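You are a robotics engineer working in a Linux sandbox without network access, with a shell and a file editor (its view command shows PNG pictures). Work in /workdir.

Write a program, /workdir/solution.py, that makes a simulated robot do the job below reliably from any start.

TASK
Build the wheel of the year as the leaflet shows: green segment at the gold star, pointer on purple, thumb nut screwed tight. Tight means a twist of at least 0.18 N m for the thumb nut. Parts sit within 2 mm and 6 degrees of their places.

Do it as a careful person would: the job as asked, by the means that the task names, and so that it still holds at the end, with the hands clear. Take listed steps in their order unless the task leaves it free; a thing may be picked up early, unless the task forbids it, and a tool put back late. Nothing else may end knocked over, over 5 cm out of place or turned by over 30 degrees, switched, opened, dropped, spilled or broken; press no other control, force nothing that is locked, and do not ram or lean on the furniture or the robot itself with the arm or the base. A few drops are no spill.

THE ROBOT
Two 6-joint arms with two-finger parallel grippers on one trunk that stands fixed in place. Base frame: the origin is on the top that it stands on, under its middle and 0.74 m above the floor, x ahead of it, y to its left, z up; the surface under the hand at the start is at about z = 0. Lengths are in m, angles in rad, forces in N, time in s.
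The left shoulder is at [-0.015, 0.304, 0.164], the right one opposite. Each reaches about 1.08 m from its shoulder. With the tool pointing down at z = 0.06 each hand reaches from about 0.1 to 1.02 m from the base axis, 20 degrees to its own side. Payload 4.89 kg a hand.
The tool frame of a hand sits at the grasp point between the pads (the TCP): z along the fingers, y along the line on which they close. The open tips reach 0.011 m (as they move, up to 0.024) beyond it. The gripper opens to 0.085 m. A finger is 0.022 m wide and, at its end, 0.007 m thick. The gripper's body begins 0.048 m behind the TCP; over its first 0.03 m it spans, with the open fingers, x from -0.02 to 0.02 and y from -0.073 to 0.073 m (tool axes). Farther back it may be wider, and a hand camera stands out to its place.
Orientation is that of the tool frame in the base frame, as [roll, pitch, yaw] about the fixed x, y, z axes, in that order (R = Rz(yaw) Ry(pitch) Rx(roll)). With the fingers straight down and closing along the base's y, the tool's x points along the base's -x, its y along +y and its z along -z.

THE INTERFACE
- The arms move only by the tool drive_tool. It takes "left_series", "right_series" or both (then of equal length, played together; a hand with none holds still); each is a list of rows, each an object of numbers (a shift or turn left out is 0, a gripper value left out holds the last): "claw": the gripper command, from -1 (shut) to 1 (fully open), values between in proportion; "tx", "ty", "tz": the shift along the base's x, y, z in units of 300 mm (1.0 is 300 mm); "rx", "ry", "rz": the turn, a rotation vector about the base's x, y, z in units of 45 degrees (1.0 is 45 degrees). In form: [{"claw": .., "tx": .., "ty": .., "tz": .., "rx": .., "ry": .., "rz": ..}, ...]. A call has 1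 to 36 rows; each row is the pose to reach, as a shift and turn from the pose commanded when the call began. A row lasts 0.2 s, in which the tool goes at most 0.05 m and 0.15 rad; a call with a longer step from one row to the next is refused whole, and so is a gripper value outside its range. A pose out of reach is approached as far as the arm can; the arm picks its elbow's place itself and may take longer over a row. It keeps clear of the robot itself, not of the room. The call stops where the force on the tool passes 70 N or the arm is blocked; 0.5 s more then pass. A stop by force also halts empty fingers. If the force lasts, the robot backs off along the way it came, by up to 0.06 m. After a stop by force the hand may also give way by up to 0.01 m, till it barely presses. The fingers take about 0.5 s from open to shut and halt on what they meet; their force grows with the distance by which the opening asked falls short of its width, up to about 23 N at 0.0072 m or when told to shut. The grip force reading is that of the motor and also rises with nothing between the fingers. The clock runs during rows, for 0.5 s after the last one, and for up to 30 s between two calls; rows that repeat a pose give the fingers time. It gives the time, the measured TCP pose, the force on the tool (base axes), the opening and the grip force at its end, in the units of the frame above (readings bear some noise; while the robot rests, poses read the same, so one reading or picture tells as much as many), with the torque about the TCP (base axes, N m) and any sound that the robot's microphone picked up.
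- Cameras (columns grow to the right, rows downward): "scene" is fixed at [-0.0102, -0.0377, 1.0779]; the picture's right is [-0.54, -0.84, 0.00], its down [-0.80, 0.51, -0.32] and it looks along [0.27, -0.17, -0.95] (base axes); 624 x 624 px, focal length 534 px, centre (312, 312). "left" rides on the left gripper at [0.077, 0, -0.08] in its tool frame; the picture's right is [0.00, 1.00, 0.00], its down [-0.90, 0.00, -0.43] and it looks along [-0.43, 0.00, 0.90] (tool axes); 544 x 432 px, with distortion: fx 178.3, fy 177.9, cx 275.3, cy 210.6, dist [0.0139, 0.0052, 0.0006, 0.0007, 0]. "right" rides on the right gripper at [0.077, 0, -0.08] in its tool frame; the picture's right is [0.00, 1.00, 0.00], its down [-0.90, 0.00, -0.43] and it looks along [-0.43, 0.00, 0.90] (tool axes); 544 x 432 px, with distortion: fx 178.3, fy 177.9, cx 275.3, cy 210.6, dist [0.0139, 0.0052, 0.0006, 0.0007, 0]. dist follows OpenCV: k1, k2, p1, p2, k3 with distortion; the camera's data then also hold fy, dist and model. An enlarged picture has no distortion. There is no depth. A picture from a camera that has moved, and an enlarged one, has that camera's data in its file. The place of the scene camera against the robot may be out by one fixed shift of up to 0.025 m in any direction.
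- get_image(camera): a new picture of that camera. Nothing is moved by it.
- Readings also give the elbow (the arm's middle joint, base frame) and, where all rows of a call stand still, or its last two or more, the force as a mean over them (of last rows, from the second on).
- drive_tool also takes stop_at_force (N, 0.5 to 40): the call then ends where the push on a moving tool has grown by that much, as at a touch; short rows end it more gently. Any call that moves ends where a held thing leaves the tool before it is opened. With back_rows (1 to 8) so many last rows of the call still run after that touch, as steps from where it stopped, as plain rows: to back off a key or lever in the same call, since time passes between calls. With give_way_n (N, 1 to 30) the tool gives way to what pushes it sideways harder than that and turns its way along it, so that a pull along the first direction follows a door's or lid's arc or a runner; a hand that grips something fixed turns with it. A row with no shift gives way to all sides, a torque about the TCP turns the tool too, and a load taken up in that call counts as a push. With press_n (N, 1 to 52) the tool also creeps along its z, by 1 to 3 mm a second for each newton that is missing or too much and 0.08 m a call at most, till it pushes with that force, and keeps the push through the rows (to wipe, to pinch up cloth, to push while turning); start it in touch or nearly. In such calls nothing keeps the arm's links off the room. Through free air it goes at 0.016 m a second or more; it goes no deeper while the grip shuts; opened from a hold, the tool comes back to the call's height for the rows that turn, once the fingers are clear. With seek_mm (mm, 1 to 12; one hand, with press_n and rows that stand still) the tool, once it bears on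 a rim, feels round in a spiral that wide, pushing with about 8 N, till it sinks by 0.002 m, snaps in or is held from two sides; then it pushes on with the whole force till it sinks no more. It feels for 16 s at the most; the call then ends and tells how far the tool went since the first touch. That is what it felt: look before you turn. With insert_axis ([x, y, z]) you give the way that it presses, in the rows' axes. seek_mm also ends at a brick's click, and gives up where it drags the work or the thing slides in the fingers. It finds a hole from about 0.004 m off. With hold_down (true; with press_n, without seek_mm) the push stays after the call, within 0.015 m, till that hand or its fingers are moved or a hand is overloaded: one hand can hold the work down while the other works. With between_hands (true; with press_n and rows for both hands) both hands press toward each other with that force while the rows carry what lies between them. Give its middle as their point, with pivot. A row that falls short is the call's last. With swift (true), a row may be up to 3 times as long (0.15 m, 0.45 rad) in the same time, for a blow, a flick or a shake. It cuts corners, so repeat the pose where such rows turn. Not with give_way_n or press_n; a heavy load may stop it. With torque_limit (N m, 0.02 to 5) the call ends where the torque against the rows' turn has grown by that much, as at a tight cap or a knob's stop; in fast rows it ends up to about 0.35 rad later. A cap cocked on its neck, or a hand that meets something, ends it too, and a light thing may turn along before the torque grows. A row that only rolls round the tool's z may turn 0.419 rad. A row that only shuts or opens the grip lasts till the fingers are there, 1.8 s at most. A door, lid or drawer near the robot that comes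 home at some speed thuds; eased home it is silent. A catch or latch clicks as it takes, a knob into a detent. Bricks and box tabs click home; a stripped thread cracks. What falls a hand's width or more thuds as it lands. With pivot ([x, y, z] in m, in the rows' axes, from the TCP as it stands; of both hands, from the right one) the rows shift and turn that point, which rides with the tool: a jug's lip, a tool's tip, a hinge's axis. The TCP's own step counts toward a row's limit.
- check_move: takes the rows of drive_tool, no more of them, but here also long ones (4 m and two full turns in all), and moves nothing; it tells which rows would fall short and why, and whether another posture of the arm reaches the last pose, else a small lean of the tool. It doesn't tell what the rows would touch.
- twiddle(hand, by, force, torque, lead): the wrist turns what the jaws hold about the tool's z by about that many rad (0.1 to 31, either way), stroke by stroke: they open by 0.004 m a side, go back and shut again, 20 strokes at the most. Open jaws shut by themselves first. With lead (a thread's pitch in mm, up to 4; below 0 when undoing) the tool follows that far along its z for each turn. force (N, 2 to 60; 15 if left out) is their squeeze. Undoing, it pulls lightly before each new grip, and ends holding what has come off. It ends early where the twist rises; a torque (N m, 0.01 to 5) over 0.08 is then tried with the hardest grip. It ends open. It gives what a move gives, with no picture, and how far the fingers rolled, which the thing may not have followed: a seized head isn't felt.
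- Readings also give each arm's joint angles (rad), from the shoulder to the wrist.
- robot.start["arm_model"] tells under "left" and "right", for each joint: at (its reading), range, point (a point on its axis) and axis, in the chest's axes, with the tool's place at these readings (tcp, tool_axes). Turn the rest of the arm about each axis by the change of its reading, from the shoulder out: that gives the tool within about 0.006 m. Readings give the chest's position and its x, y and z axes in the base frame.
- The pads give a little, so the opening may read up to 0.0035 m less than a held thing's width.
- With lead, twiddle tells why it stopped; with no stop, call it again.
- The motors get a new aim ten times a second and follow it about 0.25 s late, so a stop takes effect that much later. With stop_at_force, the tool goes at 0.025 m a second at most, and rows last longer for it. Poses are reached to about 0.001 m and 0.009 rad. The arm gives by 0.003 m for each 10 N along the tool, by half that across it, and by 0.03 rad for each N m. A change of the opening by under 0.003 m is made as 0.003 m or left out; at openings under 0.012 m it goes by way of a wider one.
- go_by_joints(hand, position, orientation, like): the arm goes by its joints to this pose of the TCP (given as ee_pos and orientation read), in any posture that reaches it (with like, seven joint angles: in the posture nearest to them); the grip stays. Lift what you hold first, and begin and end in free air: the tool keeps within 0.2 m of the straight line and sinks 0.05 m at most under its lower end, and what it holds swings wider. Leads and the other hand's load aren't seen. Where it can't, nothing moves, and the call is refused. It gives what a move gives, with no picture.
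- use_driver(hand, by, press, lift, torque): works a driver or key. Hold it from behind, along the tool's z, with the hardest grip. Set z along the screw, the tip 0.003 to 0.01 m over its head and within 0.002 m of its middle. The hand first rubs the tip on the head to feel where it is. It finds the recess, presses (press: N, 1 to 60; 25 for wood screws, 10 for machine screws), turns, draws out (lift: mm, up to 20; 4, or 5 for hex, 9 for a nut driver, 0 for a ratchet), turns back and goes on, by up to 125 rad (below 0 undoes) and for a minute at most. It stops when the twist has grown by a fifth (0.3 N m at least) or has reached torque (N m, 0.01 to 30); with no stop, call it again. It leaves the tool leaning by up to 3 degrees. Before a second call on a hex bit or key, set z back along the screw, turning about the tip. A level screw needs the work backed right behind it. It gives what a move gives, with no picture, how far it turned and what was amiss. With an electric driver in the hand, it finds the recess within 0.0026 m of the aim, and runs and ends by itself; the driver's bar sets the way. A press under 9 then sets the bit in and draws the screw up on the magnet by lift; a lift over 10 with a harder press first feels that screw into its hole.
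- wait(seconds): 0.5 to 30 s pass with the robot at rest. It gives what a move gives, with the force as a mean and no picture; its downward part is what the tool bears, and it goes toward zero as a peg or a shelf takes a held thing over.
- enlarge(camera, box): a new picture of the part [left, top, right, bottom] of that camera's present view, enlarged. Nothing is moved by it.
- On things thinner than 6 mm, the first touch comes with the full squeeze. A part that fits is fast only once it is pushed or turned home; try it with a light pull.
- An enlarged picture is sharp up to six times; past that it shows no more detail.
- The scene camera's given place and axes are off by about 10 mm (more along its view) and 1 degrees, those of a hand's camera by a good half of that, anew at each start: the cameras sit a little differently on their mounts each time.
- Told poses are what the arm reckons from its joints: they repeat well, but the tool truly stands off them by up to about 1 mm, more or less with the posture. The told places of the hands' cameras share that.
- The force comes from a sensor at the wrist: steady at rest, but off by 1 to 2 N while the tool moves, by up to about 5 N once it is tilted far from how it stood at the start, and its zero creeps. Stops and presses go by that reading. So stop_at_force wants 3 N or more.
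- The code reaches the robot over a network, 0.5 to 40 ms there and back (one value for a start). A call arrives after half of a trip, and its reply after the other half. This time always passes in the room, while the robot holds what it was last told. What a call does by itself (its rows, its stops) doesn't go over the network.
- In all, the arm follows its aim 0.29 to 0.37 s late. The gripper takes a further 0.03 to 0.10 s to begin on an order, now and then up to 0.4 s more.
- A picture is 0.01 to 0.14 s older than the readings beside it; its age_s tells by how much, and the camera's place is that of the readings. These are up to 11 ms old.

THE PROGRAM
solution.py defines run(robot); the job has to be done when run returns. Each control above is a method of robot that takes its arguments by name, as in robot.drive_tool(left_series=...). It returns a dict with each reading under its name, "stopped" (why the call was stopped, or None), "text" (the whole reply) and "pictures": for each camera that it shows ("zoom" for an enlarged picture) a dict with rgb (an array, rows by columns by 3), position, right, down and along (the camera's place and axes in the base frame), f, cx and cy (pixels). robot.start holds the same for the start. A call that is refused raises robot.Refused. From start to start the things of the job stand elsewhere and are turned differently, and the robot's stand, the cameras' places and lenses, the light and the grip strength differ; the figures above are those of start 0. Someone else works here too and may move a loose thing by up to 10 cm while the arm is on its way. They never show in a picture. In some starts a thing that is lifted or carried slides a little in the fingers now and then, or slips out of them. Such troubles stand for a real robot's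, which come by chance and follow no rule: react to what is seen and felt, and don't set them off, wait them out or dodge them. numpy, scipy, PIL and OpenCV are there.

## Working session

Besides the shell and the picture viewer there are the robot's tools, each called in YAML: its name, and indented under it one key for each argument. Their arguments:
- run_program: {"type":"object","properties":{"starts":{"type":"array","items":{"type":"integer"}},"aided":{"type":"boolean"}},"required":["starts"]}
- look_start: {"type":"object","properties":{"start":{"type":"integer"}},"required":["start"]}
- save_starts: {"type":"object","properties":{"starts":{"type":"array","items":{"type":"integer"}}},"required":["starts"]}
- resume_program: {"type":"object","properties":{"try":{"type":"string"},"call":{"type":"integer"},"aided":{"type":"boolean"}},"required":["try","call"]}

Start 0 reads:
t: 0.0
left_ee_pos: [0.4753, -0.0049, 0.2998]
left_orientation: [-3.141, 0.001, 3.141]
left_wrist_force: [0.0, 0.0, 0.0]
left_torque: [0.0, 0.0, 0.0]
left_width: 0.0851
left_grasp_force: 0.0
left_joint angles: [0.571, 0.211, 0.0, 1.457, 1.669, 1.571, 0.569]
left_elbow: [0.131, 0.366, 0.5801]
right_ee_pos: [0.5385, -0.5963, 0.3044]
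right_orientation: [-3.141, 0.0, 3.141]
right_wrist_force: [0.0, 0.0, 0.0]
right_torque: [0.0, 0.0, 0.0]
right_width: 0.0851
right_grasp_force: 0.0
right_joint angles: [-0.62, 0.005, 0.0, 1.674, 1.679, 1.571, -0.62]
right_elbow: [0.0658, -0.416, 0.5888]
chest position: [-0.0, -0.0, 0.1638]
chest axes: [[1.0, 0.0004, 0.0], [-0.0004, 1.0, 0.0], [0.0, 0.0, 1.0]]
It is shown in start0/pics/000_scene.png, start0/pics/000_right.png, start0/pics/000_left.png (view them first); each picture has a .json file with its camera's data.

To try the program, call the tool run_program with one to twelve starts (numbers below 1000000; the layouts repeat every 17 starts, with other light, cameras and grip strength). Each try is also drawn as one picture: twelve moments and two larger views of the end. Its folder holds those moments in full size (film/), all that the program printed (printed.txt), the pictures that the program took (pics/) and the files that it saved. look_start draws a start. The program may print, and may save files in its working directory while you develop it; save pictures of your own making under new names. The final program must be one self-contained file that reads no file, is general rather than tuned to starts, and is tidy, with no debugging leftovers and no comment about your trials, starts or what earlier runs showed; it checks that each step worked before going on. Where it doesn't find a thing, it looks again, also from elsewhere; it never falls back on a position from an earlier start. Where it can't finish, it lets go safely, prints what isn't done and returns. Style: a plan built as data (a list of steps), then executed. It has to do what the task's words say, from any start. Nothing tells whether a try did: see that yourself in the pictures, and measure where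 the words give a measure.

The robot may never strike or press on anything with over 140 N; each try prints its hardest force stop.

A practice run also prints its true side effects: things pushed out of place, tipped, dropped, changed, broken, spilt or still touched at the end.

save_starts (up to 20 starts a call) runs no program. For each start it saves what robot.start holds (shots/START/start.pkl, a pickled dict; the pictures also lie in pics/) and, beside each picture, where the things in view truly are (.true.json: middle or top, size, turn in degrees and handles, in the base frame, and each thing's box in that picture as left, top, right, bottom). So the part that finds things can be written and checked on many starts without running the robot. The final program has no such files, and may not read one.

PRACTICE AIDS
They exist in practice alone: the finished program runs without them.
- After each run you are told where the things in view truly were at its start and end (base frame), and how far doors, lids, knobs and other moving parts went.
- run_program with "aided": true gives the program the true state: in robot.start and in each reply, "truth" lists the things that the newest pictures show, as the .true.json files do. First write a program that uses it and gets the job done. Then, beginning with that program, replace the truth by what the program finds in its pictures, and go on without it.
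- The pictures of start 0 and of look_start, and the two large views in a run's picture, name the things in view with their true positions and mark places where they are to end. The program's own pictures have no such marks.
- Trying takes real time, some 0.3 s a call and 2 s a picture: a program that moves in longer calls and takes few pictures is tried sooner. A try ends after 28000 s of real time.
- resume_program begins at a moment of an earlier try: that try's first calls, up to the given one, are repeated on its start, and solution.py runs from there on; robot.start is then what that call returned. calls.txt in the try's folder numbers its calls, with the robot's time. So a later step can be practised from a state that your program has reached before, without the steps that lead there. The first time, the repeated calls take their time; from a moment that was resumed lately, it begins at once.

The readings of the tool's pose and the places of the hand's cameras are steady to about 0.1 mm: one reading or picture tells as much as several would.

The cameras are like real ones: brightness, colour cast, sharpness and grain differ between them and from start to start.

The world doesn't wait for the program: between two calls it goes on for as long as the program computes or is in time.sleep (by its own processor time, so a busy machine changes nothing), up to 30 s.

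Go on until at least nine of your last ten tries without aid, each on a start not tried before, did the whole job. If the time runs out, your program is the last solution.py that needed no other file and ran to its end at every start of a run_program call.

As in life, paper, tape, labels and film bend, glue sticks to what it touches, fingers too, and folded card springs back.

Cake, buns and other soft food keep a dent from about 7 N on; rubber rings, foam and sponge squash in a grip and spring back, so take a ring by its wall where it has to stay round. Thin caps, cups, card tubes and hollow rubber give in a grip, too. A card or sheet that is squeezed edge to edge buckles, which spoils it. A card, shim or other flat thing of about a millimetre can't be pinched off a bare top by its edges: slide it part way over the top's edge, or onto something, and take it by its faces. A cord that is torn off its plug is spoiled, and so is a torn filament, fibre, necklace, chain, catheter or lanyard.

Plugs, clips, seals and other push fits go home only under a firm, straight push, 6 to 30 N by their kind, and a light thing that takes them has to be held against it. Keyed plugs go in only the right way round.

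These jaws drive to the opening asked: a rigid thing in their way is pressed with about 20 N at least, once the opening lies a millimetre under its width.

```bash
cd /workdir; ls -laR . | head -50; cat start0/pics/*.json; nproc; python3 -c "import cv2, scipy, numpy; print(cv2.__version__, scipy.__version__, numpy.__version__)"
```

```text
.:
total 16
drwxr-xr-x  4 agent agent 4096 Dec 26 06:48 .
drwxr-xr-x 22 root  root  4096 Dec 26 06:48 ..
drwxr-xr-x  2 agent agent 4096 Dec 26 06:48 pics
drwxr-xr-x  3 agent agent 4096 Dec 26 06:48 start0

./pics:
total 8
drwxr-xr-x 2 agent agent 4096 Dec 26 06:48 .
drwxr-xr-x 4 agent agent 4096 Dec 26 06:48 ..

./start0:
total 12
drwxr-xr-x 3 agent agent 4096 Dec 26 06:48 .
drwxr-xr-x 4 agent agent 4096 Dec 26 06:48 ..
drwxr-xr-x 2 agent agent 4096 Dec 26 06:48 pics

./start0/pics:
total 1076
drwxr-xr-x 2 agent agent   4096 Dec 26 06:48 .
drwxr-xr-x 3 agent agent   4096 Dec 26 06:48 ..
-rw-r--r-- 1 agent agent    272 Jan  1  1970 000_left.json
-rw-r--r-- 1 agent agent 289789 Jan  1  1970 000_left.png
-rw-r--r-- 1 agent agent    275 Jan  1  1970 000_right.json
-rw-r--r-- 1 agent agent 298037 Jan  1  1970 000_right.png
-rw-r--r-- 1 agent agent    201 Jan  1  1970 000_scene.json
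-rw-r--r-- 1 agent agent 490593 Jan  1  1970 000_scene.png
{"position": [0.3978, -0.0051, 0.3804], "right": [0.0002, 1.0, -0.0005], "down": [0.9021, -0.0, 0.4315], "along": [0.4315, -0.0005, -0.9021], "f": 178.3, "cx": 275.3, "cy": 210.6, "fy": 177.9, "dist": [0.0139, 0.0052, 0.0006, 0.0007, 0], "model": "radial", "age_s": 0.026}{"position": [0.4623, -0.5959, 0.3849], "right": [-0.0006, 1.0, -0.0003], "down": [0.9025, 0.0006, 0.4307], "along": [0.4307, -0.0001, -0.9025], "f": 178.3, "cx": 275.3, "cy": 210.6, "fy": 177.9, "dist": [0.0139, 0.0052, 0.0006, 0.0007, 0], "model": "radial", "age_s": 0.035}{"position": [-0.0102, -0.0377, 1.0779], "right": [-0.5372, -0.8435, 0.0], "down": [-0.7989, 0.5088, -0.3207], "along": [0.2705, -0.1723, -0.9472], "f": 533.7, "cx": 312.0, "cy": 312.0, "age_s": 0.045}2
4.12.0 1.16.1 2.3.5
```

View /workdir/start0/pics/000_scene.png

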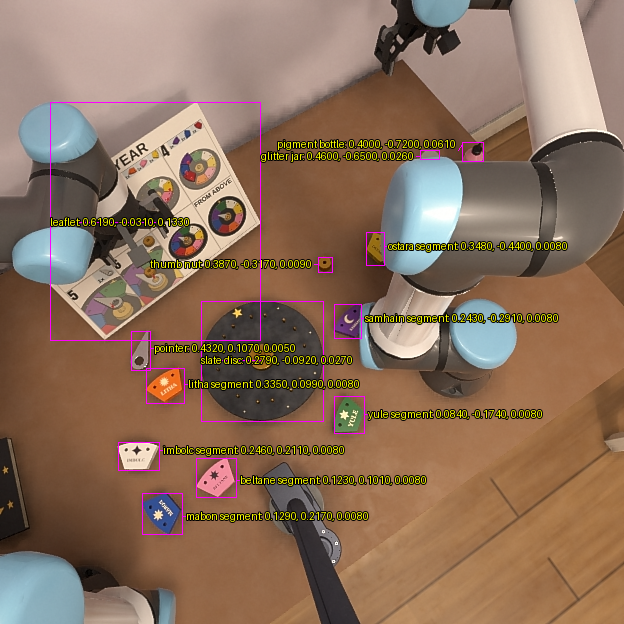

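View /workdir/start0/pics/000_right.png

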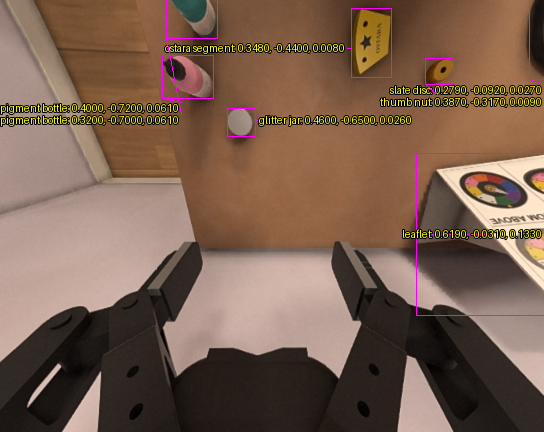

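View /workdir/start0/pics/000_left.png

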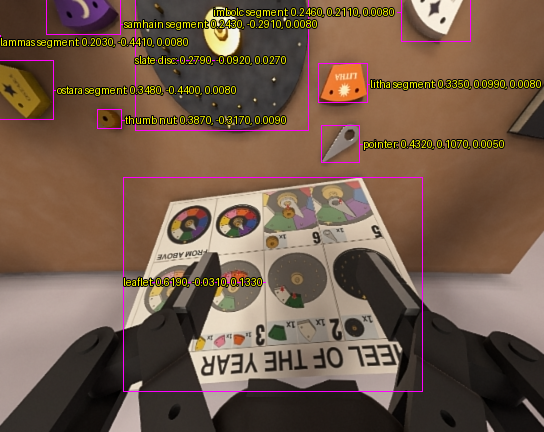

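save_starts:
  starts: [0,1,2,3,4,5,6,7,8,9,10,11,12,13,14,15,16]

```text
shots/0: start.pkl, pics/000_scene.true.json, pics/000_right.true.json, pics/000_left.true.json
shots/1: start.pkl, pics/000_scene.true.json, pics/000_right.true.json, pics/000_left.true.json
shots/2: start.pkl, pics/000_scene.true.json, pics/000_right.true.json, pics/000_left.true.json
shots/3: start.pkl, pics/000_scene.true.json, pics/000_right.true.json, pics/000_left.true.json
shots/4: start.pkl, pics/000_scene.true.json, pics/000_right.true.json, pics/000_left.true.json
shots/5: start.pkl, pics/000_scene.true.json, pics/000_right.true.json, pics/000_left.true.json
shots/6: start.pkl, pics/000_scene.true.json, pics/000_right.true.json, pics/000_left.true.json
shots/7: start.pkl, pics/000_scene.true.json, pics/000_right.true.json, pics/000_left.true.json
shots/8: start.pkl, pics/000_scene.true.json, pics/000_right.true.json, pics/000_left.true.json
shots/9: start.pkl, pics/000_scene.true.json, pics/000_right.true.json, pics/000_left.true.json
shots/10: start.pkl, pics/000_scene.true.json, pics/000_right.true.json, pics/000_left.true.json
shots/11: start.pkl, pics/000_scene.true.json, pics/000_right.true.json, pics/000_left.true.json
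shots/12: start.pkl, pics/000_scene.true.json, pics/000_right.true.json, pics/000_left.true.json
shots/13: start.pkl, pics/000_scene.true.json, pics/000_right.true.json, pics/000_left.true.json
shots/14: start.pkl, pics/000_scene.true.json, pics/000_right.true.json, pics/000_left.true.json
shots/15: start.pkl, pics/000_scene.true.json, pics/000_right.true.json, pics/000_left.true.json
shots/16: start.pkl, pics/000_scene.true.json, pics/000_right.true.json, pics/000_left.true.json
```

look_start:
  start: 1

```text
t: 0.0
left_ee_pos: [0.5493, 0.1141, 0.2657]
left_orientation: [3.141, 0.0, -3.14]
left_wrist_force: [0.0, 0.0, 0.0]
left_torque: [0.0, 0.0, 0.0]
left_width: 0.0853
left_grasp_force: 0.1
left_joint angles: [0.325, 0.182, 0.0, 1.581, 1.761, 1.571, 0.326]
left_elbow: [0.1299, 0.3887, 0.582]
right_ee_pos: [0.562, -0.4933, 0.2885]
right_orientation: [-3.142, 0.0, 3.142]
right_wrist_force: [0.0, 0.0, 0.0]
right_torque: [0.0, 0.0, 0.0]
right_width: 0.0853
right_grasp_force: 0.0
right_joint angles: [-0.414, 0.003, 0.0, 1.717, 1.721, 1.571, -0.414]
right_elbow: [0.0642, -0.4141, 0.5889]
chest position: [0.0001, -0.0001, 0.1638]
chest axes: [[1.0, 0.0004, 0.0], [-0.0004, 1.0, 0.0], [0.0, 0.0, 1.0]]
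pictures: runs/002_start1/pics/000_scene.png, runs/002_start1/pics/000_right.png, runs/002_start1/pics/000_left.png
```

```bash
cd /workdir; ls shots/0 shots/0/pics; cat shots/0/pics/000_scene.true.json; echo; python3 -c "
import pickle
d=pickle.load(open('shots/0/start.pkl','rb'))
for k,v in d.items():
    if k=='pictures':
        for c,p in v.items(): print(c,{kk:(vv.shape if kk=='rgb' else vv) for kk,vv in p.items()})
    else: print(k,repr(v))
"
```

```text
shots/0:
pics
start.pkl

shots/0/pics:
000_left.json
000_left.png
000_left.true.json
000_right.json
000_right.png
000_right.true.json
000_scene.json
000_scene.png
000_scene.true.json
{"time_s": 0.0, "things": [{"name": "slate disc", "centre": [0.279, -0.092, 0.027], "size": [0.25, 0.25, 0.054], "yaw": -94.0, "tilt": 0, "foot_top_z": [0.0, 0.054], "box": [201, 301, 323, 421]}, {"name": "yule segment", "centre": [0.084, -0.174, 0.008], "size": [0.077, 0.05, 0.016], "yaw": -53.0, "tilt": 0, "foot_top_z": [0.0, 0.016], "box": [334, 396, 364, 433]}, {"name": "imbolc segment", "centre": [0.246, 0.211, 0.008], "size": [0.077, 0.05, 0.016], "yaw": -122.0, "tilt": 0, "foot_top_z": [0.0, 0.016], "box": [118, 442, 159, 470]}, {"name": "ostara segment", "centre": [0.348, -0.44, 0.008], "size": [0.077, 0.05, 0.016], "yaw": -168.0, "tilt": 0, "foot_top_z": [0.0, 0.016], "box": [366, 232, 384, 265]}, {"name": "beltane segment", "centre": [0.123, 0.101, 0.008], "size": [0.077, 0.05, 0.016], "yaw": -79.0, "tilt": 0, "foot_top_z": [0.0, 0.016], "box": [196, 458, 236, 497]}, {"name": "litha segment", "centre": [0.335, 0.099, 0.008], "size": [0.077, 0.05, 0.016], "yaw": -87.0, "tilt": 0, "foot_top_z": [0.0, 0.016], "box": [146, 368, 184, 403]}, {"name": "lammas segment", "centre": [0.203, -0.441, 0.008], "size": [0.077, 0.05, 0.016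], "yaw": -1.0, "tilt": 0, "foot_top_z": [0.0, 0.016]}, {"name": "mabon segment", "centre": [0.129, 0.217, 0.008], "size": [0.077, 0.05, 0.016], "yaw": 12.0, "tilt": 0, "foot_top_z": [0.0, 0.016], "box": [142, 493, 182, 534]}, {"name": "samhain segment", "centre": [0.243, -0.291, 0.008], "size": [0.077, 0.05, 0.016], "yaw": -75.0, "tilt": 0, "foot_top_z": [0.0, 0.016], "box": [334, 304, 361, 338]}, {"name": "pointer", "centre": [0.432, 0.107, 0.005], "size": [0.035, 0.083, 0.01], "yaw": -132.0, "tilt": 0, "foot_top_z": [0.0, 0.01], "box": [131, 331, 150, 370]}, {"name": "thumb nut", "centre": [0.387, -0.317, 0.009], "size": [0.03, 0.029, 0.017], "yaw": -50.0, "tilt": 0, "foot_top_z": [0.0, 0.017], "box": [318, 257, 332, 272]}, {"name": "leaflet", "centre": [0.619, -0.031, 0.133], "size": [0.42, 0.193, 0.265], "yaw": -82.0, "tilt": 0, "foot_top_z": [0.0, 0.265], "box": [50, 102, 260, 340]}, {"name": "glitter jar", "centre": [0.46, -0.65, 0.026], "size": [0.042, 0.04, 0.052], "yaw": -90.0, "tilt": 0, "foot_top_z": [0.0, 0.052], "box": [420, 150, 439, 159]}, {"name": "pigment bottle", "centre": [0.4, -0.72, 0.061], "size": [0.04, 0.038, 0.122], "yaw": -90.0, "tilt": 0, "foot_top_z": [0.0, 0.122], "box": [462, 142, 483, 161]}, {"name": "pigment bottle", "centre": [0.32, -0.7, 0.061], "size": [0.04, 0.038, 0.122], "yaw": -98.0, "tilt": 0, "foot_top_z": [0.0, 0.122]}]}
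stopped None
text 't: 0.0\nleft_ee_pos: [0.4753, -0.0049, 0.2998]\nleft_orientation: [-3.141, 0.001, 3.141]\nleft_wrist_force: [0.0, 0.0, 0.0]\nleft_torque: [0.0, 0.0, 0.0]\nleft_width: 0.0851\nleft_grasp_force: 0.0\nleft_joint angles: [0.571, 0.211, 0.0, 1.457, 1.669, 1.571, 0.569]\nleft_elbow: [0.131, 0.366, 0.5801]\nright_ee_pos: [0.5385, -0.5963, 0.3044]\nright_orientation: [-3.141, 0.0, 3.141]\nright_wrist_force: [0.0, 0.0, 0.0]\nright_torque: [0.0, 0.0, 0.0]\nright_width: 0.0851\nright_grasp_force: 0.0\nright_joint angles: [-0.62, 0.005, 0.0, 1.674, 1.679, 1.571, -0.62]\nright_elbow: [0.0658, -0.416, 0.5888]\nchest position: [-0.0, -0.0, 0.1638]\nchest axes: [[1.0, 0.0004, 0.0], [-0.0004, 1.0, 0.0], [0.0, 0.0, 1.0]]'
t 0.0
left_ee_pos [0.4753, -0.0049, 0.2998]
left_orientation [-3.141, 0.001, 3.141]
left_wrist_force [0.0, 0.0, 0.0]
left_torque [0.0, 0.0, 0.0]
left_width 0.0851
left_grasp_force 0.0
left_joint angles [0.571, 0.211, 0.0, 1.457, 1.669, 1.571, 0.569]
left_elbow [0.131, 0.366, 0.5801]
right_ee_pos [0.5385, -0.5963, 0.3044]
right_orientation [-3.141, 0.0, 3.141]
right_wrist_force [0.0, 0.0, 0.0]
right_torque [0.0, 0.0, 0.0]
right_width 0.0851
right_grasp_force 0.0
right_joint angles [-0.62, 0.005, 0.0, 1.674, 1.679, 1.571, -0.62]
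right_elbow [0.0658, -0.416, 0.5888]
chest position [-0.0, -0.0, 0.1638]
chest axes [[1.0, 0.0004, 0.0], [-0.0004, 1.0, 0.0], [0.0, 0.0, 1.0]]
scene {'position': array([-0.0102, -0.0377,  1.0779]), 'right': array([-0.5372, -0.8435,  0.    ]), 'down': array([-0.7989,  0.5088, -0.3207]), 'along': array([ 0.2705, -0.1723, -0.9472]), 'f': 533.7, 'cx': 312.0, 'cy': 312.0, 'age_s': 0.045, 'rgb': (624, 624, 3)}
right {'position': array([ 0.4623, -0.5959,  0.3849]), 'right': array([-6.e-04,  1.e+00, -3.e-04]), 'down': array([9.025e-01, 6.000e-04, 4.307e-01]), 'along': array([ 4.307e-01, -1.000e-04, -9.025e-01]), 'f': 178.3, 'cx': 275.3, 'cy': 210.6, 'fy': 177.9, 'dist': array([0.0139, 0.0052, 0.0006, 0.0007, 0.    ]), 'model': 'radial', 'age_s': 0.035, 'rgb': (432, 544, 3)}
left {'position': array([ 0.3978, -0.0051,  0.3804]), 'right': array([ 2.e-04,  1.e+00, -5.e-04]), 'down': array([ 0.9021, -0.    ,  0.4315]), 'along': array([ 4.315e-01, -5.000e-04, -9.021e-01]), 'f': 178.3, 'cx': 275.3, 'cy': 210.6, 'fy': 177.9, 'dist': array([0.0139, 0.0052, 0.0006, 0.0007, 0.    ]), 'model': 'radial', 'age_s': 0.026, 'rgb': (432, 544, 3)}
arm_model {'left': {'at': [0.57002, 0.21031, 0.0, 1.45718, 1.66819, 1.57149, 0.5695], 'range': [[-2.96706, 2.96706], [-1.65806, 1.95477], [0.0, 0.0], [0.03491, 2.86234], [-1.15192, 4.76475], [-2.96706, 2.96706], [-3.05433, 3.05433]], 'point': [[0.06, 0.42, 0.0], [-0.0145, 0.3038, 0.0], [-0.0145, 0.3038, 0.0], [0.1309, 0.3662, 0.4157], [0.4594, 0.1556, 0.3778], [0.3908, 0.0487, 0.3778], [0.4751, -0.0052, 0.2779]], 'axis': [[0.0, 0.0, -1.0], [0.5397, 0.8419, 0.0], [0.0, 0.0, 0.0], [0.5397, 0.8419, 0.0], [-0.5397, -0.8419, 0.0], [0.8419, -0.5397, 0.0007], [-0.001, -0.0002, 1.0]], 'slides': [False, False, False, False, False, False, False], 'tcp': [0.4753, -0.0052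, 0.1358], 'tool_axes': [[-1.0, 0.0005, -0.001], [0.0005, 1.0, 0.0002], [0.001, 0.0002, -1.0]]}, 'right': {'at': [-0.61959, 0.00559, 0.0, 1.67377, 1.67918, 1.57027, -0.61942], 'range': [[-2.96706, 2.96706], [-1.65806, 1.95477], [0.0, 0.0], [0.03491, 2.86234], [-1.15192, 4.76475], [-2.96706, 2.96706], [-3.05433, 3.05433]], 'point': [[0.06, -0.42, 0.0], [0.1401, -0.3076, 0.0], [0.1401, -0.3076, 0.0], [0.066, -0.4157, 0.425], [0.3832, -0.642, 0.3826], [0.457, -0.5386, 0.3826], [0.5384, -0.5966, 0.2826]], 'axis': [[0.0, 0.0, 1.0], [0.5807, 0.8141, 0.0], [0.0, 0.0, 0.0], [0.5807, 0.8141, 0.0], [-0.5807, -0.8141, 0.0], [-0.8141, 0.5807, 0.0001], [0.0003, 0.0005, -1.0]], 'slides': [False, False, False, False, False, False, False], 'tcp': [0.5385, -0.5965, 0.1405], 'tool_axes': [[-1.0, 0.0001, -0.0003], [0.0001, 1.0, 0.0005], [0.0003, 0.0005, -1.0]]}}
```

View /workdir/runs/002_start1/pics/000_scene.png

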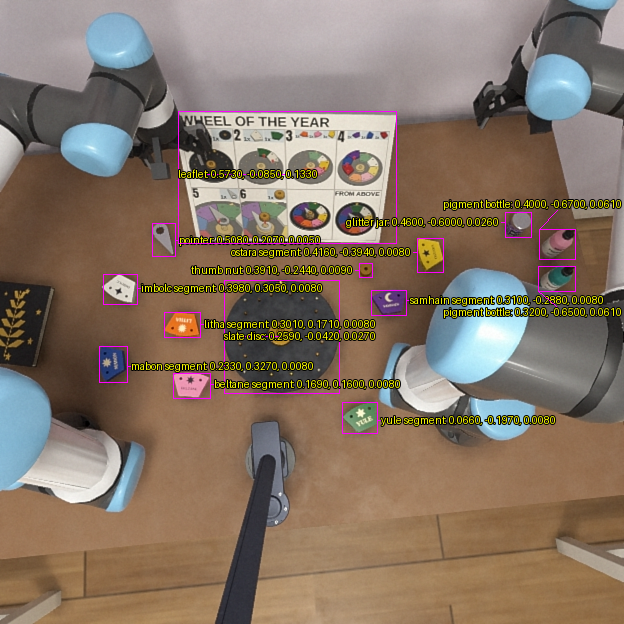

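```bash
cd /workdir; mkdir -p view; cat > tab.py <<'E'
import json,pickle,numpy as np,cv2
ims=[]
for s in range(17):
    d=pickle.load(open(f'shots/{s}/start.pkl','rb'))
    T={}
    for c in ['scene','left','right']:
        for t in json.load(open(f'shots/{s}/pics/000_{c}.true.json'))['things']:
            T[t['name']]=t
    p=d['pictures']
    print(s,'scene',p['scene']['position'],p['scene']['f'],p['scene']['rgb'].shape,'hand f',p['left']['f'],p['right']['f'],p['left']['rgb'].shape,'L',d['left_ee_pos'],'R',d['right_ee_pos'], d['arm_model']['left']['point'][0],d['arm_model']['right']['point'][0], d['chest position'])
    print('   ',' | '.join(f"{n.split()[0]} {t['centre'][0]:.3f},{t['centre'][1]:.3f},{t['yaw']:.0f}" for n,t in T.items()))
    ims.append(p['scene']['rgb'])
for k in range(0,17,6):
    a=ims[k:k+6]
    while len(a)<6:a.append(np.zeros_like(ims[0]))
    a=[cv2.resize(x,(624,624)) for x in a]
    m=np.vstack([np.hstack(a[:3]),np.hstack(a[3:])])
    cv2.imwrite(f'view/m{k}.png',m[:,:,::-1])
E
python3 tab.py
```

```text
0 scene [-0.0102 -0.0377  1.0779] 533.7 (624, 624, 3) hand f 178.3 178.3 (432, 544, 3) L [0.4753, -0.0049, 0.2998] R [0.5385, -0.5963, 0.3044] [0.06, 0.42, 0.0] [0.06, -0.42, 0.0] [-0.0, -0.0, 0.1638]
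    slate 0.279,-0.092,-94 | yule 0.084,-0.174,-53 | imbolc 0.246,0.211,-122 | ostara 0.348,-0.440,-168 | beltane 0.123,0.101,-79 | litha 0.335,0.099,-87 | lammas 0.203,-0.441,-1 | mabon 0.129,0.217,12 | samhain 0.243,-0.291,-75 | pointer 0.432,0.107,-132 | thumb 0.387,-0.317,-50 | leaflet 0.619,-0.031,-82 | glitter 0.460,-0.650,-90 | pigment 0.320,-0.700,-98
1 scene [ 0.0412 -0.0984  1.0856] 497.6 (624, 624, 3) hand f 178.3 178.3 (432, 544, 3) L [0.5493, 0.1141, 0.2657] R [0.562, -0.4933, 0.2885] [0.06, 0.42, 0.0] [0.06, -0.42, 0.0] [0.0001, -0.0001, 0.1638]
    slate 0.259,-0.042,-94 | yule 0.066,-0.197,-71 | imbolc 0.398,0.305,57 | ostara 0.416,-0.394,6 | beltane 0.169,0.160,-100 | litha 0.301,0.171,78 | mabon 0.233,0.327,6 | samhain 0.310,-0.288,-87 | pointer 0.508,0.207,115 | thumb 0.391,-0.244,-105 | leaflet 0.573,-0.085,-96 | glitter 0.460,-0.600,-90 | pigment 0.320,-0.650,-98
2 scene [-0.2976 -0.8827  0.9342] 804.8 (624, 624, 3) hand f 178.3 178.3 (432, 544, 3) L [0.6401, 0.0995, 0.2957] R [0.5448, -0.4266, 0.2606] [0.06, 0.42, 0.0] [0.06, -0.42, 0.0] [0.0001, -0.0001, 0.164]
    slate 0.341,-0.066,-100 | imbolc 0.355,0.250,-179 | ostara 0.417,-0.439,117 | beltane 0.142,0.122,-103 | litha 0.299,0.144,-98 | lammas 0.235,-0.453,106 | mabon 0.191,0.225,147 | samhain 0.324,-0.273,-151 | pointer 0.471,0.179,-145 | thumb 0.478,-0.285,-129 | glitter 0.510,-0.600,-90 | leaflet 0.623,-0.121,-91 | pigment 0.370,-0.650,-98
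3 scene [0.341  0.781  0.6584] 539.5 (624, 624, 3) hand f 178.3 178.3 (432, 544, 3) L [0.58, 0.2498, 0.3318] R [0.5429, -0.1405, 0.2499] [0.06, 0.42, 0.0] [0.06, -0.42, 0.0] [-0.0, -0.0002, 0.1641]
    slate 0.270,0.055,-93 | yule 0.223,-0.154,68 | imbolc 0.376,0.364,-130 | ostara 0.312,-0.263,38 | beltane 0.085,0.235,2 | litha 0.332,0.248,-93 | lammas 0.022,-0.193,30 | mabon 0.171,0.355,94 | samhain 0.387,-0.159,-80 | pointer 0.483,0.283,-39 | thumb 0.420,-0.262,-60 | leaflet 0.629,-0.018,-106 | glitter 0.510,-0.500,-90
4 scene [ 0.1074 -0.8631  0.3094] 626.2 (624, 624, 3) hand f 178.3 178.3 (432, 544, 3) L [0.5489, 0.1167, 0.3071] R [0.5114, -0.231, 0.2556] [0.06, 0.42, 0.0] [0.06, -0.42, 0.0] [0.0, -0.0001, 0.164]
    slate 0.282,-0.014,-83 | yule 0.170,-0.221,-83 | imbolc 0.340,0.427,41 | ostara 0.355,-0.343,166 | beltane 0.186,0.190,-113 | litha 0.337,0.210,-5 | lammas 0.242,-0.373,-44 | samhain 0.297,-0.229,-5 | pointer 0.433,0.220,-176 | thumb 0.471,-0.239,136 | leaflet 0.599,0.102,-87 | glitter 0.510,-0.550,-90 | pigment 0.370,-0.600,-98
5 scene [-0.0885 -0.0167  0.8028] 261.4 (624, 624, 3) hand f 178.3 178.3 (432, 544, 3) L [0.5608, -0.0148, 0.3199] R [0.3047, -0.7501, 0.3135] [0.06, 0.42, 0.0] [0.06, -0.42, 0.0] [0.0, -0.0001, 0.1639]
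    slate 0.335,-0.105,-87 | yule 0.240,-0.300,-82 | imbolc 0.285,0.220,8 | ostara 0.233,-0.527,82 | beltane 0.167,0.105,-105 | litha 0.297,0.147,178 | lammas 0.208,-0.401,-122 | mabon 0.122,0.229,113 | samhain 0.420,-0.313,-75 | pointer 0.452,0.125,-155 | thumb 0.385,-0.413,-157 | leaflet 0.630,-0.135,-84 | pigment 0.450,-0.720,-90 | glitter 0.510,-0.650,-90
6 scene [-0.5511  1.2099  1.1838] 857.2 (624, 624, 3) hand f 178.3 178.3 (432, 544, 3) L [0.5628, 0.3073, 0.3122] R [0.5544, -0.0898, 0.2908] [0.06, 0.42, 0.0] [0.06, -0.42, 0.0] [0.0, 0.0001, 0.1639]
    slate 0.314,0.083,-83 | yule 0.128,-0.148,161 | imbolc 0.447,0.456,-52 | ostara 0.517,-0.149,2 | litha 0.306,0.292,-73 | lammas 0.133,-0.291,-68 | mabon 0.213,0.389,20 | samhain 0.272,-0.144,100 | pointer 0.463,0.338,-174 | thumb 0.442,-0.119,-83 | leaflet 0.665,0.141,-83 | glitter 0.510,-0.450,-90
7 scene [0.119  0.0076 1.0799] 497.6 (624, 624, 3) hand f 178.3 178.3 (432, 544, 3) L [0.538, 0.1584, 0.3376] R [0.6442, -0.3049, 0.2607] [0.06, 0.42, 0.0] [0.06, -0.42, 0.0] [-0.0, 0.0, 0.1639]
    slate 0.271,0.010,-87 | yule 0.195,-0.209,-82 | imbolc 0.383,0.314,4 | ostara 0.491,-0.298,74 | beltane 0.161,0.213,152 | litha 0.455,0.108,-70 | lammas 0.177,-0.338,30 | mabon 0.139,0.298,6 | samhain 0.359,-0.221,-106 | pointer 0.428,0.215,91 | thumb 0.443,-0.164,131 | leaflet 0.641,0.043,-84 | glitter 0.510,-0.550,-90 | pigment 0.450,-0.620,-90
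8 scene [0.0387 0.8279 0.6836] 642.8 (624, 624, 3) hand f 178.3 178.3 (432, 544, 3) L [0.6878, 0.3099, 0.2461] R [0.6528, -0.3881, 0.2544] [0.06, 0.42, 0.0] [0.06, -0.42, 0.0] [0.0, 0.0, 0.1641]
    slate 0.361,0.009,-90 | yule 0.104,-0.155,-108 | imbolc 0.384,0.357,-63 | ostara 0.453,-0.334,-150 | litha 0.311,0.235,-72 | lammas 0.151,-0.310,-78 | mabon 0.191,0.430,-11 | samhain 0.367,-0.198,-105 | pointer 0.461,0.246,147 | thumb 0.452,-0.198,23 | glitter 0.510,-0.550,-90 | leaflet 0.675,0.030,-95 | pigment 0.450,-0.620,-90
9 scene [0.0793 0.7512 0.728 ] 857.2 (624, 624, 3) hand f 178.3 178.3 (432, 544, 3) L [0.5343, 0.1699, 0.2952] R [0.6541, -0.3292, 0.2831] [0.06, 0.42, 0.0] [0.06, -0.42, 0.0] [-0.0002, 0.0, 0.1641]
    slate 0.340,-0.006,-94 | yule 0.147,-0.161,-92 | imbolc 0.330,0.371,-71 | ostara 0.357,-0.320,-73 | beltane 0.246,0.206,140 | litha 0.392,0.182,-87 | lammas 0.167,-0.278,-123 | mabon 0.116,0.277,57 | samhain 0.364,-0.211,-81 | pointer 0.510,0.322,-6 | thumb 0.456,-0.242,-59 | leaflet 0.655,0.049,-93 | glitter 0.510,-0.550,-90 | pigment 0.450,-0.620,-90
10 scene [-0.0197  1.0573  0.7952] 782.3 (624, 624, 3) hand f 178.3 178.3 (432, 544, 3) L [0.6913, 0.3207, 0.2467] R [0.6602, -0.2895, 0.2687] [0.06, 0.42, 0.0] [0.06, -0.42, 0.0] [0.0001, 0.0001, 0.164]
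    slate 0.287,0.012,-90 | yule 0.047,-0.107,-74 | imbolc 0.340,0.308,91 | ostara 0.506,-0.283,120 | beltane 0.257,0.201,-102 | litha 0.341,0.201,-75 | mabon 0.015,0.156,153 | samhain 0.346,-0.181,-113 | pointer 0.435,0.305,-28 | thumb 0.470,-0.104,-120 | leaflet 0.621,-0.001,-91 | glitter 0.510,-0.550,-90 | pigment 0.450,-0.620,-90
11 scene [-0.0118 -0.0769  1.1145] 494.8 (624, 624, 3) hand f 178.3 178.3 (432, 544, 3) L [0.59, 0.2309, 0.2657] R [0.6405, -0.4263, 0.32] [0.06, 0.42, 0.0] [0.06, -0.42, 0.0] [-0.0001, -0.0, 0.1641]
    slate 0.289,0.002,-98 | yule 0.035,-0.115,3 | imbolc 0.380,0.345,-80 | ostara 0.322,-0.306,-148 | beltane 0.198,0.206,-93 | litha 0.300,0.236,-114 | mabon 0.173,0.364,17 | samhain 0.302,-0.201,-109 | pointer 0.381,0.208,168 | thumb 0.447,-0.218,-117 | glitter 0.510,-0.550,-90 | leaflet 0.595,-0.096,-94 | pigment 0.370,-0.600,-98
12 scene [ 0.0944 -0.8364  0.5111] 525.6 (624, 624, 3) hand f 178.3 178.3 (432, 544, 3) L [0.5516, 0.1034, 0.3228] R [0.6025, -0.4041, 0.3124] [0.06, 0.42, 0.0] [0.06, -0.42, 0.0] [-0.0001, 0.0001, 0.164]
    slate 0.275,-0.020,-80 | yule 0.199,-0.260,105 | imbolc 0.424,0.329,-84 | ostara 0.417,-0.345,60 | litha 0.341,0.247,-91 | lammas 0.298,-0.355,-166 | mabon 0.186,0.241,-159 | samhain 0.303,-0.234,-31 | pointer 0.519,0.190,-112 | thumb 0.419,-0.204,-35 | leaflet 0.606,-0.078,-87 | glitter 0.510,-0.550,-90 | pigment 0.370,-0.600,-98
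13 scene [-0.0915 -0.002   0.7996] 295.3 (624, 624, 3) hand f 178.3 178.3 (432, 544, 3) L [0.6024, 0.2111, 0.3349] R [0.6635, -0.262, 0.2453] [0.06, 0.42, 0.0] [0.06, -0.42, 0.0] [-0.0001, 0.0, 0.1639]
    slate 0.268,0.048,-91 | yule 0.030,-0.199,-23 | imbolc 0.303,0.388,133 | ostara 0.366,-0.316,-143 | beltane 0.074,0.135,173 | litha 0.207,0.240,-77 | lammas 0.248,-0.401,54 | mabon 0.019,0.284,-138 | samhain 0.262,-0.172,-120 | pointer 0.312,0.271,178 | thumb 0.421,-0.182,153 | leaflet 0.578,0.167,-95 | glitter 0.460,-0.500,-90
14 scene [0.002  0.7776 0.6711] 567.5 (624, 624, 3) hand f 178.3 178.3 (432, 544, 3) L [0.5735, 0.2147, 0.3449] R [0.6814, -0.3747, 0.2676] [0.06, 0.42, 0.0] [0.06, -0.42, 0.0] [0.0, 0.0002, 0.1641]
    slate 0.277,-0.007,-86 | yule 0.241,-0.205,-73 | imbolc 0.314,0.317,-44 | ostara 0.421,-0.304,66 | beltane 0.250,0.191,-116 | litha 0.334,0.192,-87 | samhain 0.325,-0.218,-101 | pointer 0.552,0.251,63 | thumb 0.410,-0.180,16 | glitter 0.510,-0.550,-90 | leaflet 0.581,-0.044,-89 | pigment 0.370,-0.600,-98
15 scene [-0.0706 -0.1057  1.1061] 501.5 (624, 624, 3) hand f 178.3 178.3 (432, 544, 3) L [0.5732, 0.2085, 0.2898] R [0.5853, -0.3379, 0.3031] [0.06, 0.42, 0.0] [0.06, -0.42, 0.0] [0.0, -0.0001, 0.1641]
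    slate 0.227,0.002,-97 | yule 0.148,-0.235,-88 | imbolc 0.282,0.349,-126 | ostara 0.272,-0.311,-112 | beltane 0.044,0.194,-169 | litha 0.247,0.233,-71 | lammas 0.019,-0.290,173 | mabon 0.027,0.292,-25 | samhain 0.278,-0.199,-93 | pointer 0.515,0.228,3 | thumb 0.357,-0.190,-79 | leaflet 0.533,-0.081,-98 | glitter 0.410,-0.550,-90 | pigment 0.350,-0.620,-90
16 scene [ 0.0767 -0.2976  1.0809] 726.8 (624, 624, 3) hand f 178.3 178.3 (432, 544, 3) L [0.5535, 0.0897, 0.275] R [0.5411, -0.3258, 0.2726] [0.06, 0.42, 0.0] [0.06, -0.42, 0.0] [0.0, -0.0001, 0.1642]
    slate 0.329,-0.048,-92 | yule 0.187,-0.243,-46 | imbolc 0.382,0.285,-86 | ostara 0.412,-0.398,103 | beltane 0.189,0.215,-164 | litha 0.298,0.166,-65 | lammas 0.217,-0.444,-100 | mabon 0.231,0.333,47 | samhain 0.289,-0.259,-97 | pointer 0.405,0.179,-176 | thumb 0.440,-0.221,-131 | leaflet 0.642,-0.151,-76 | glitter 0.510,-0.600,-90 | pigment 0.370,-0.650,-98
```

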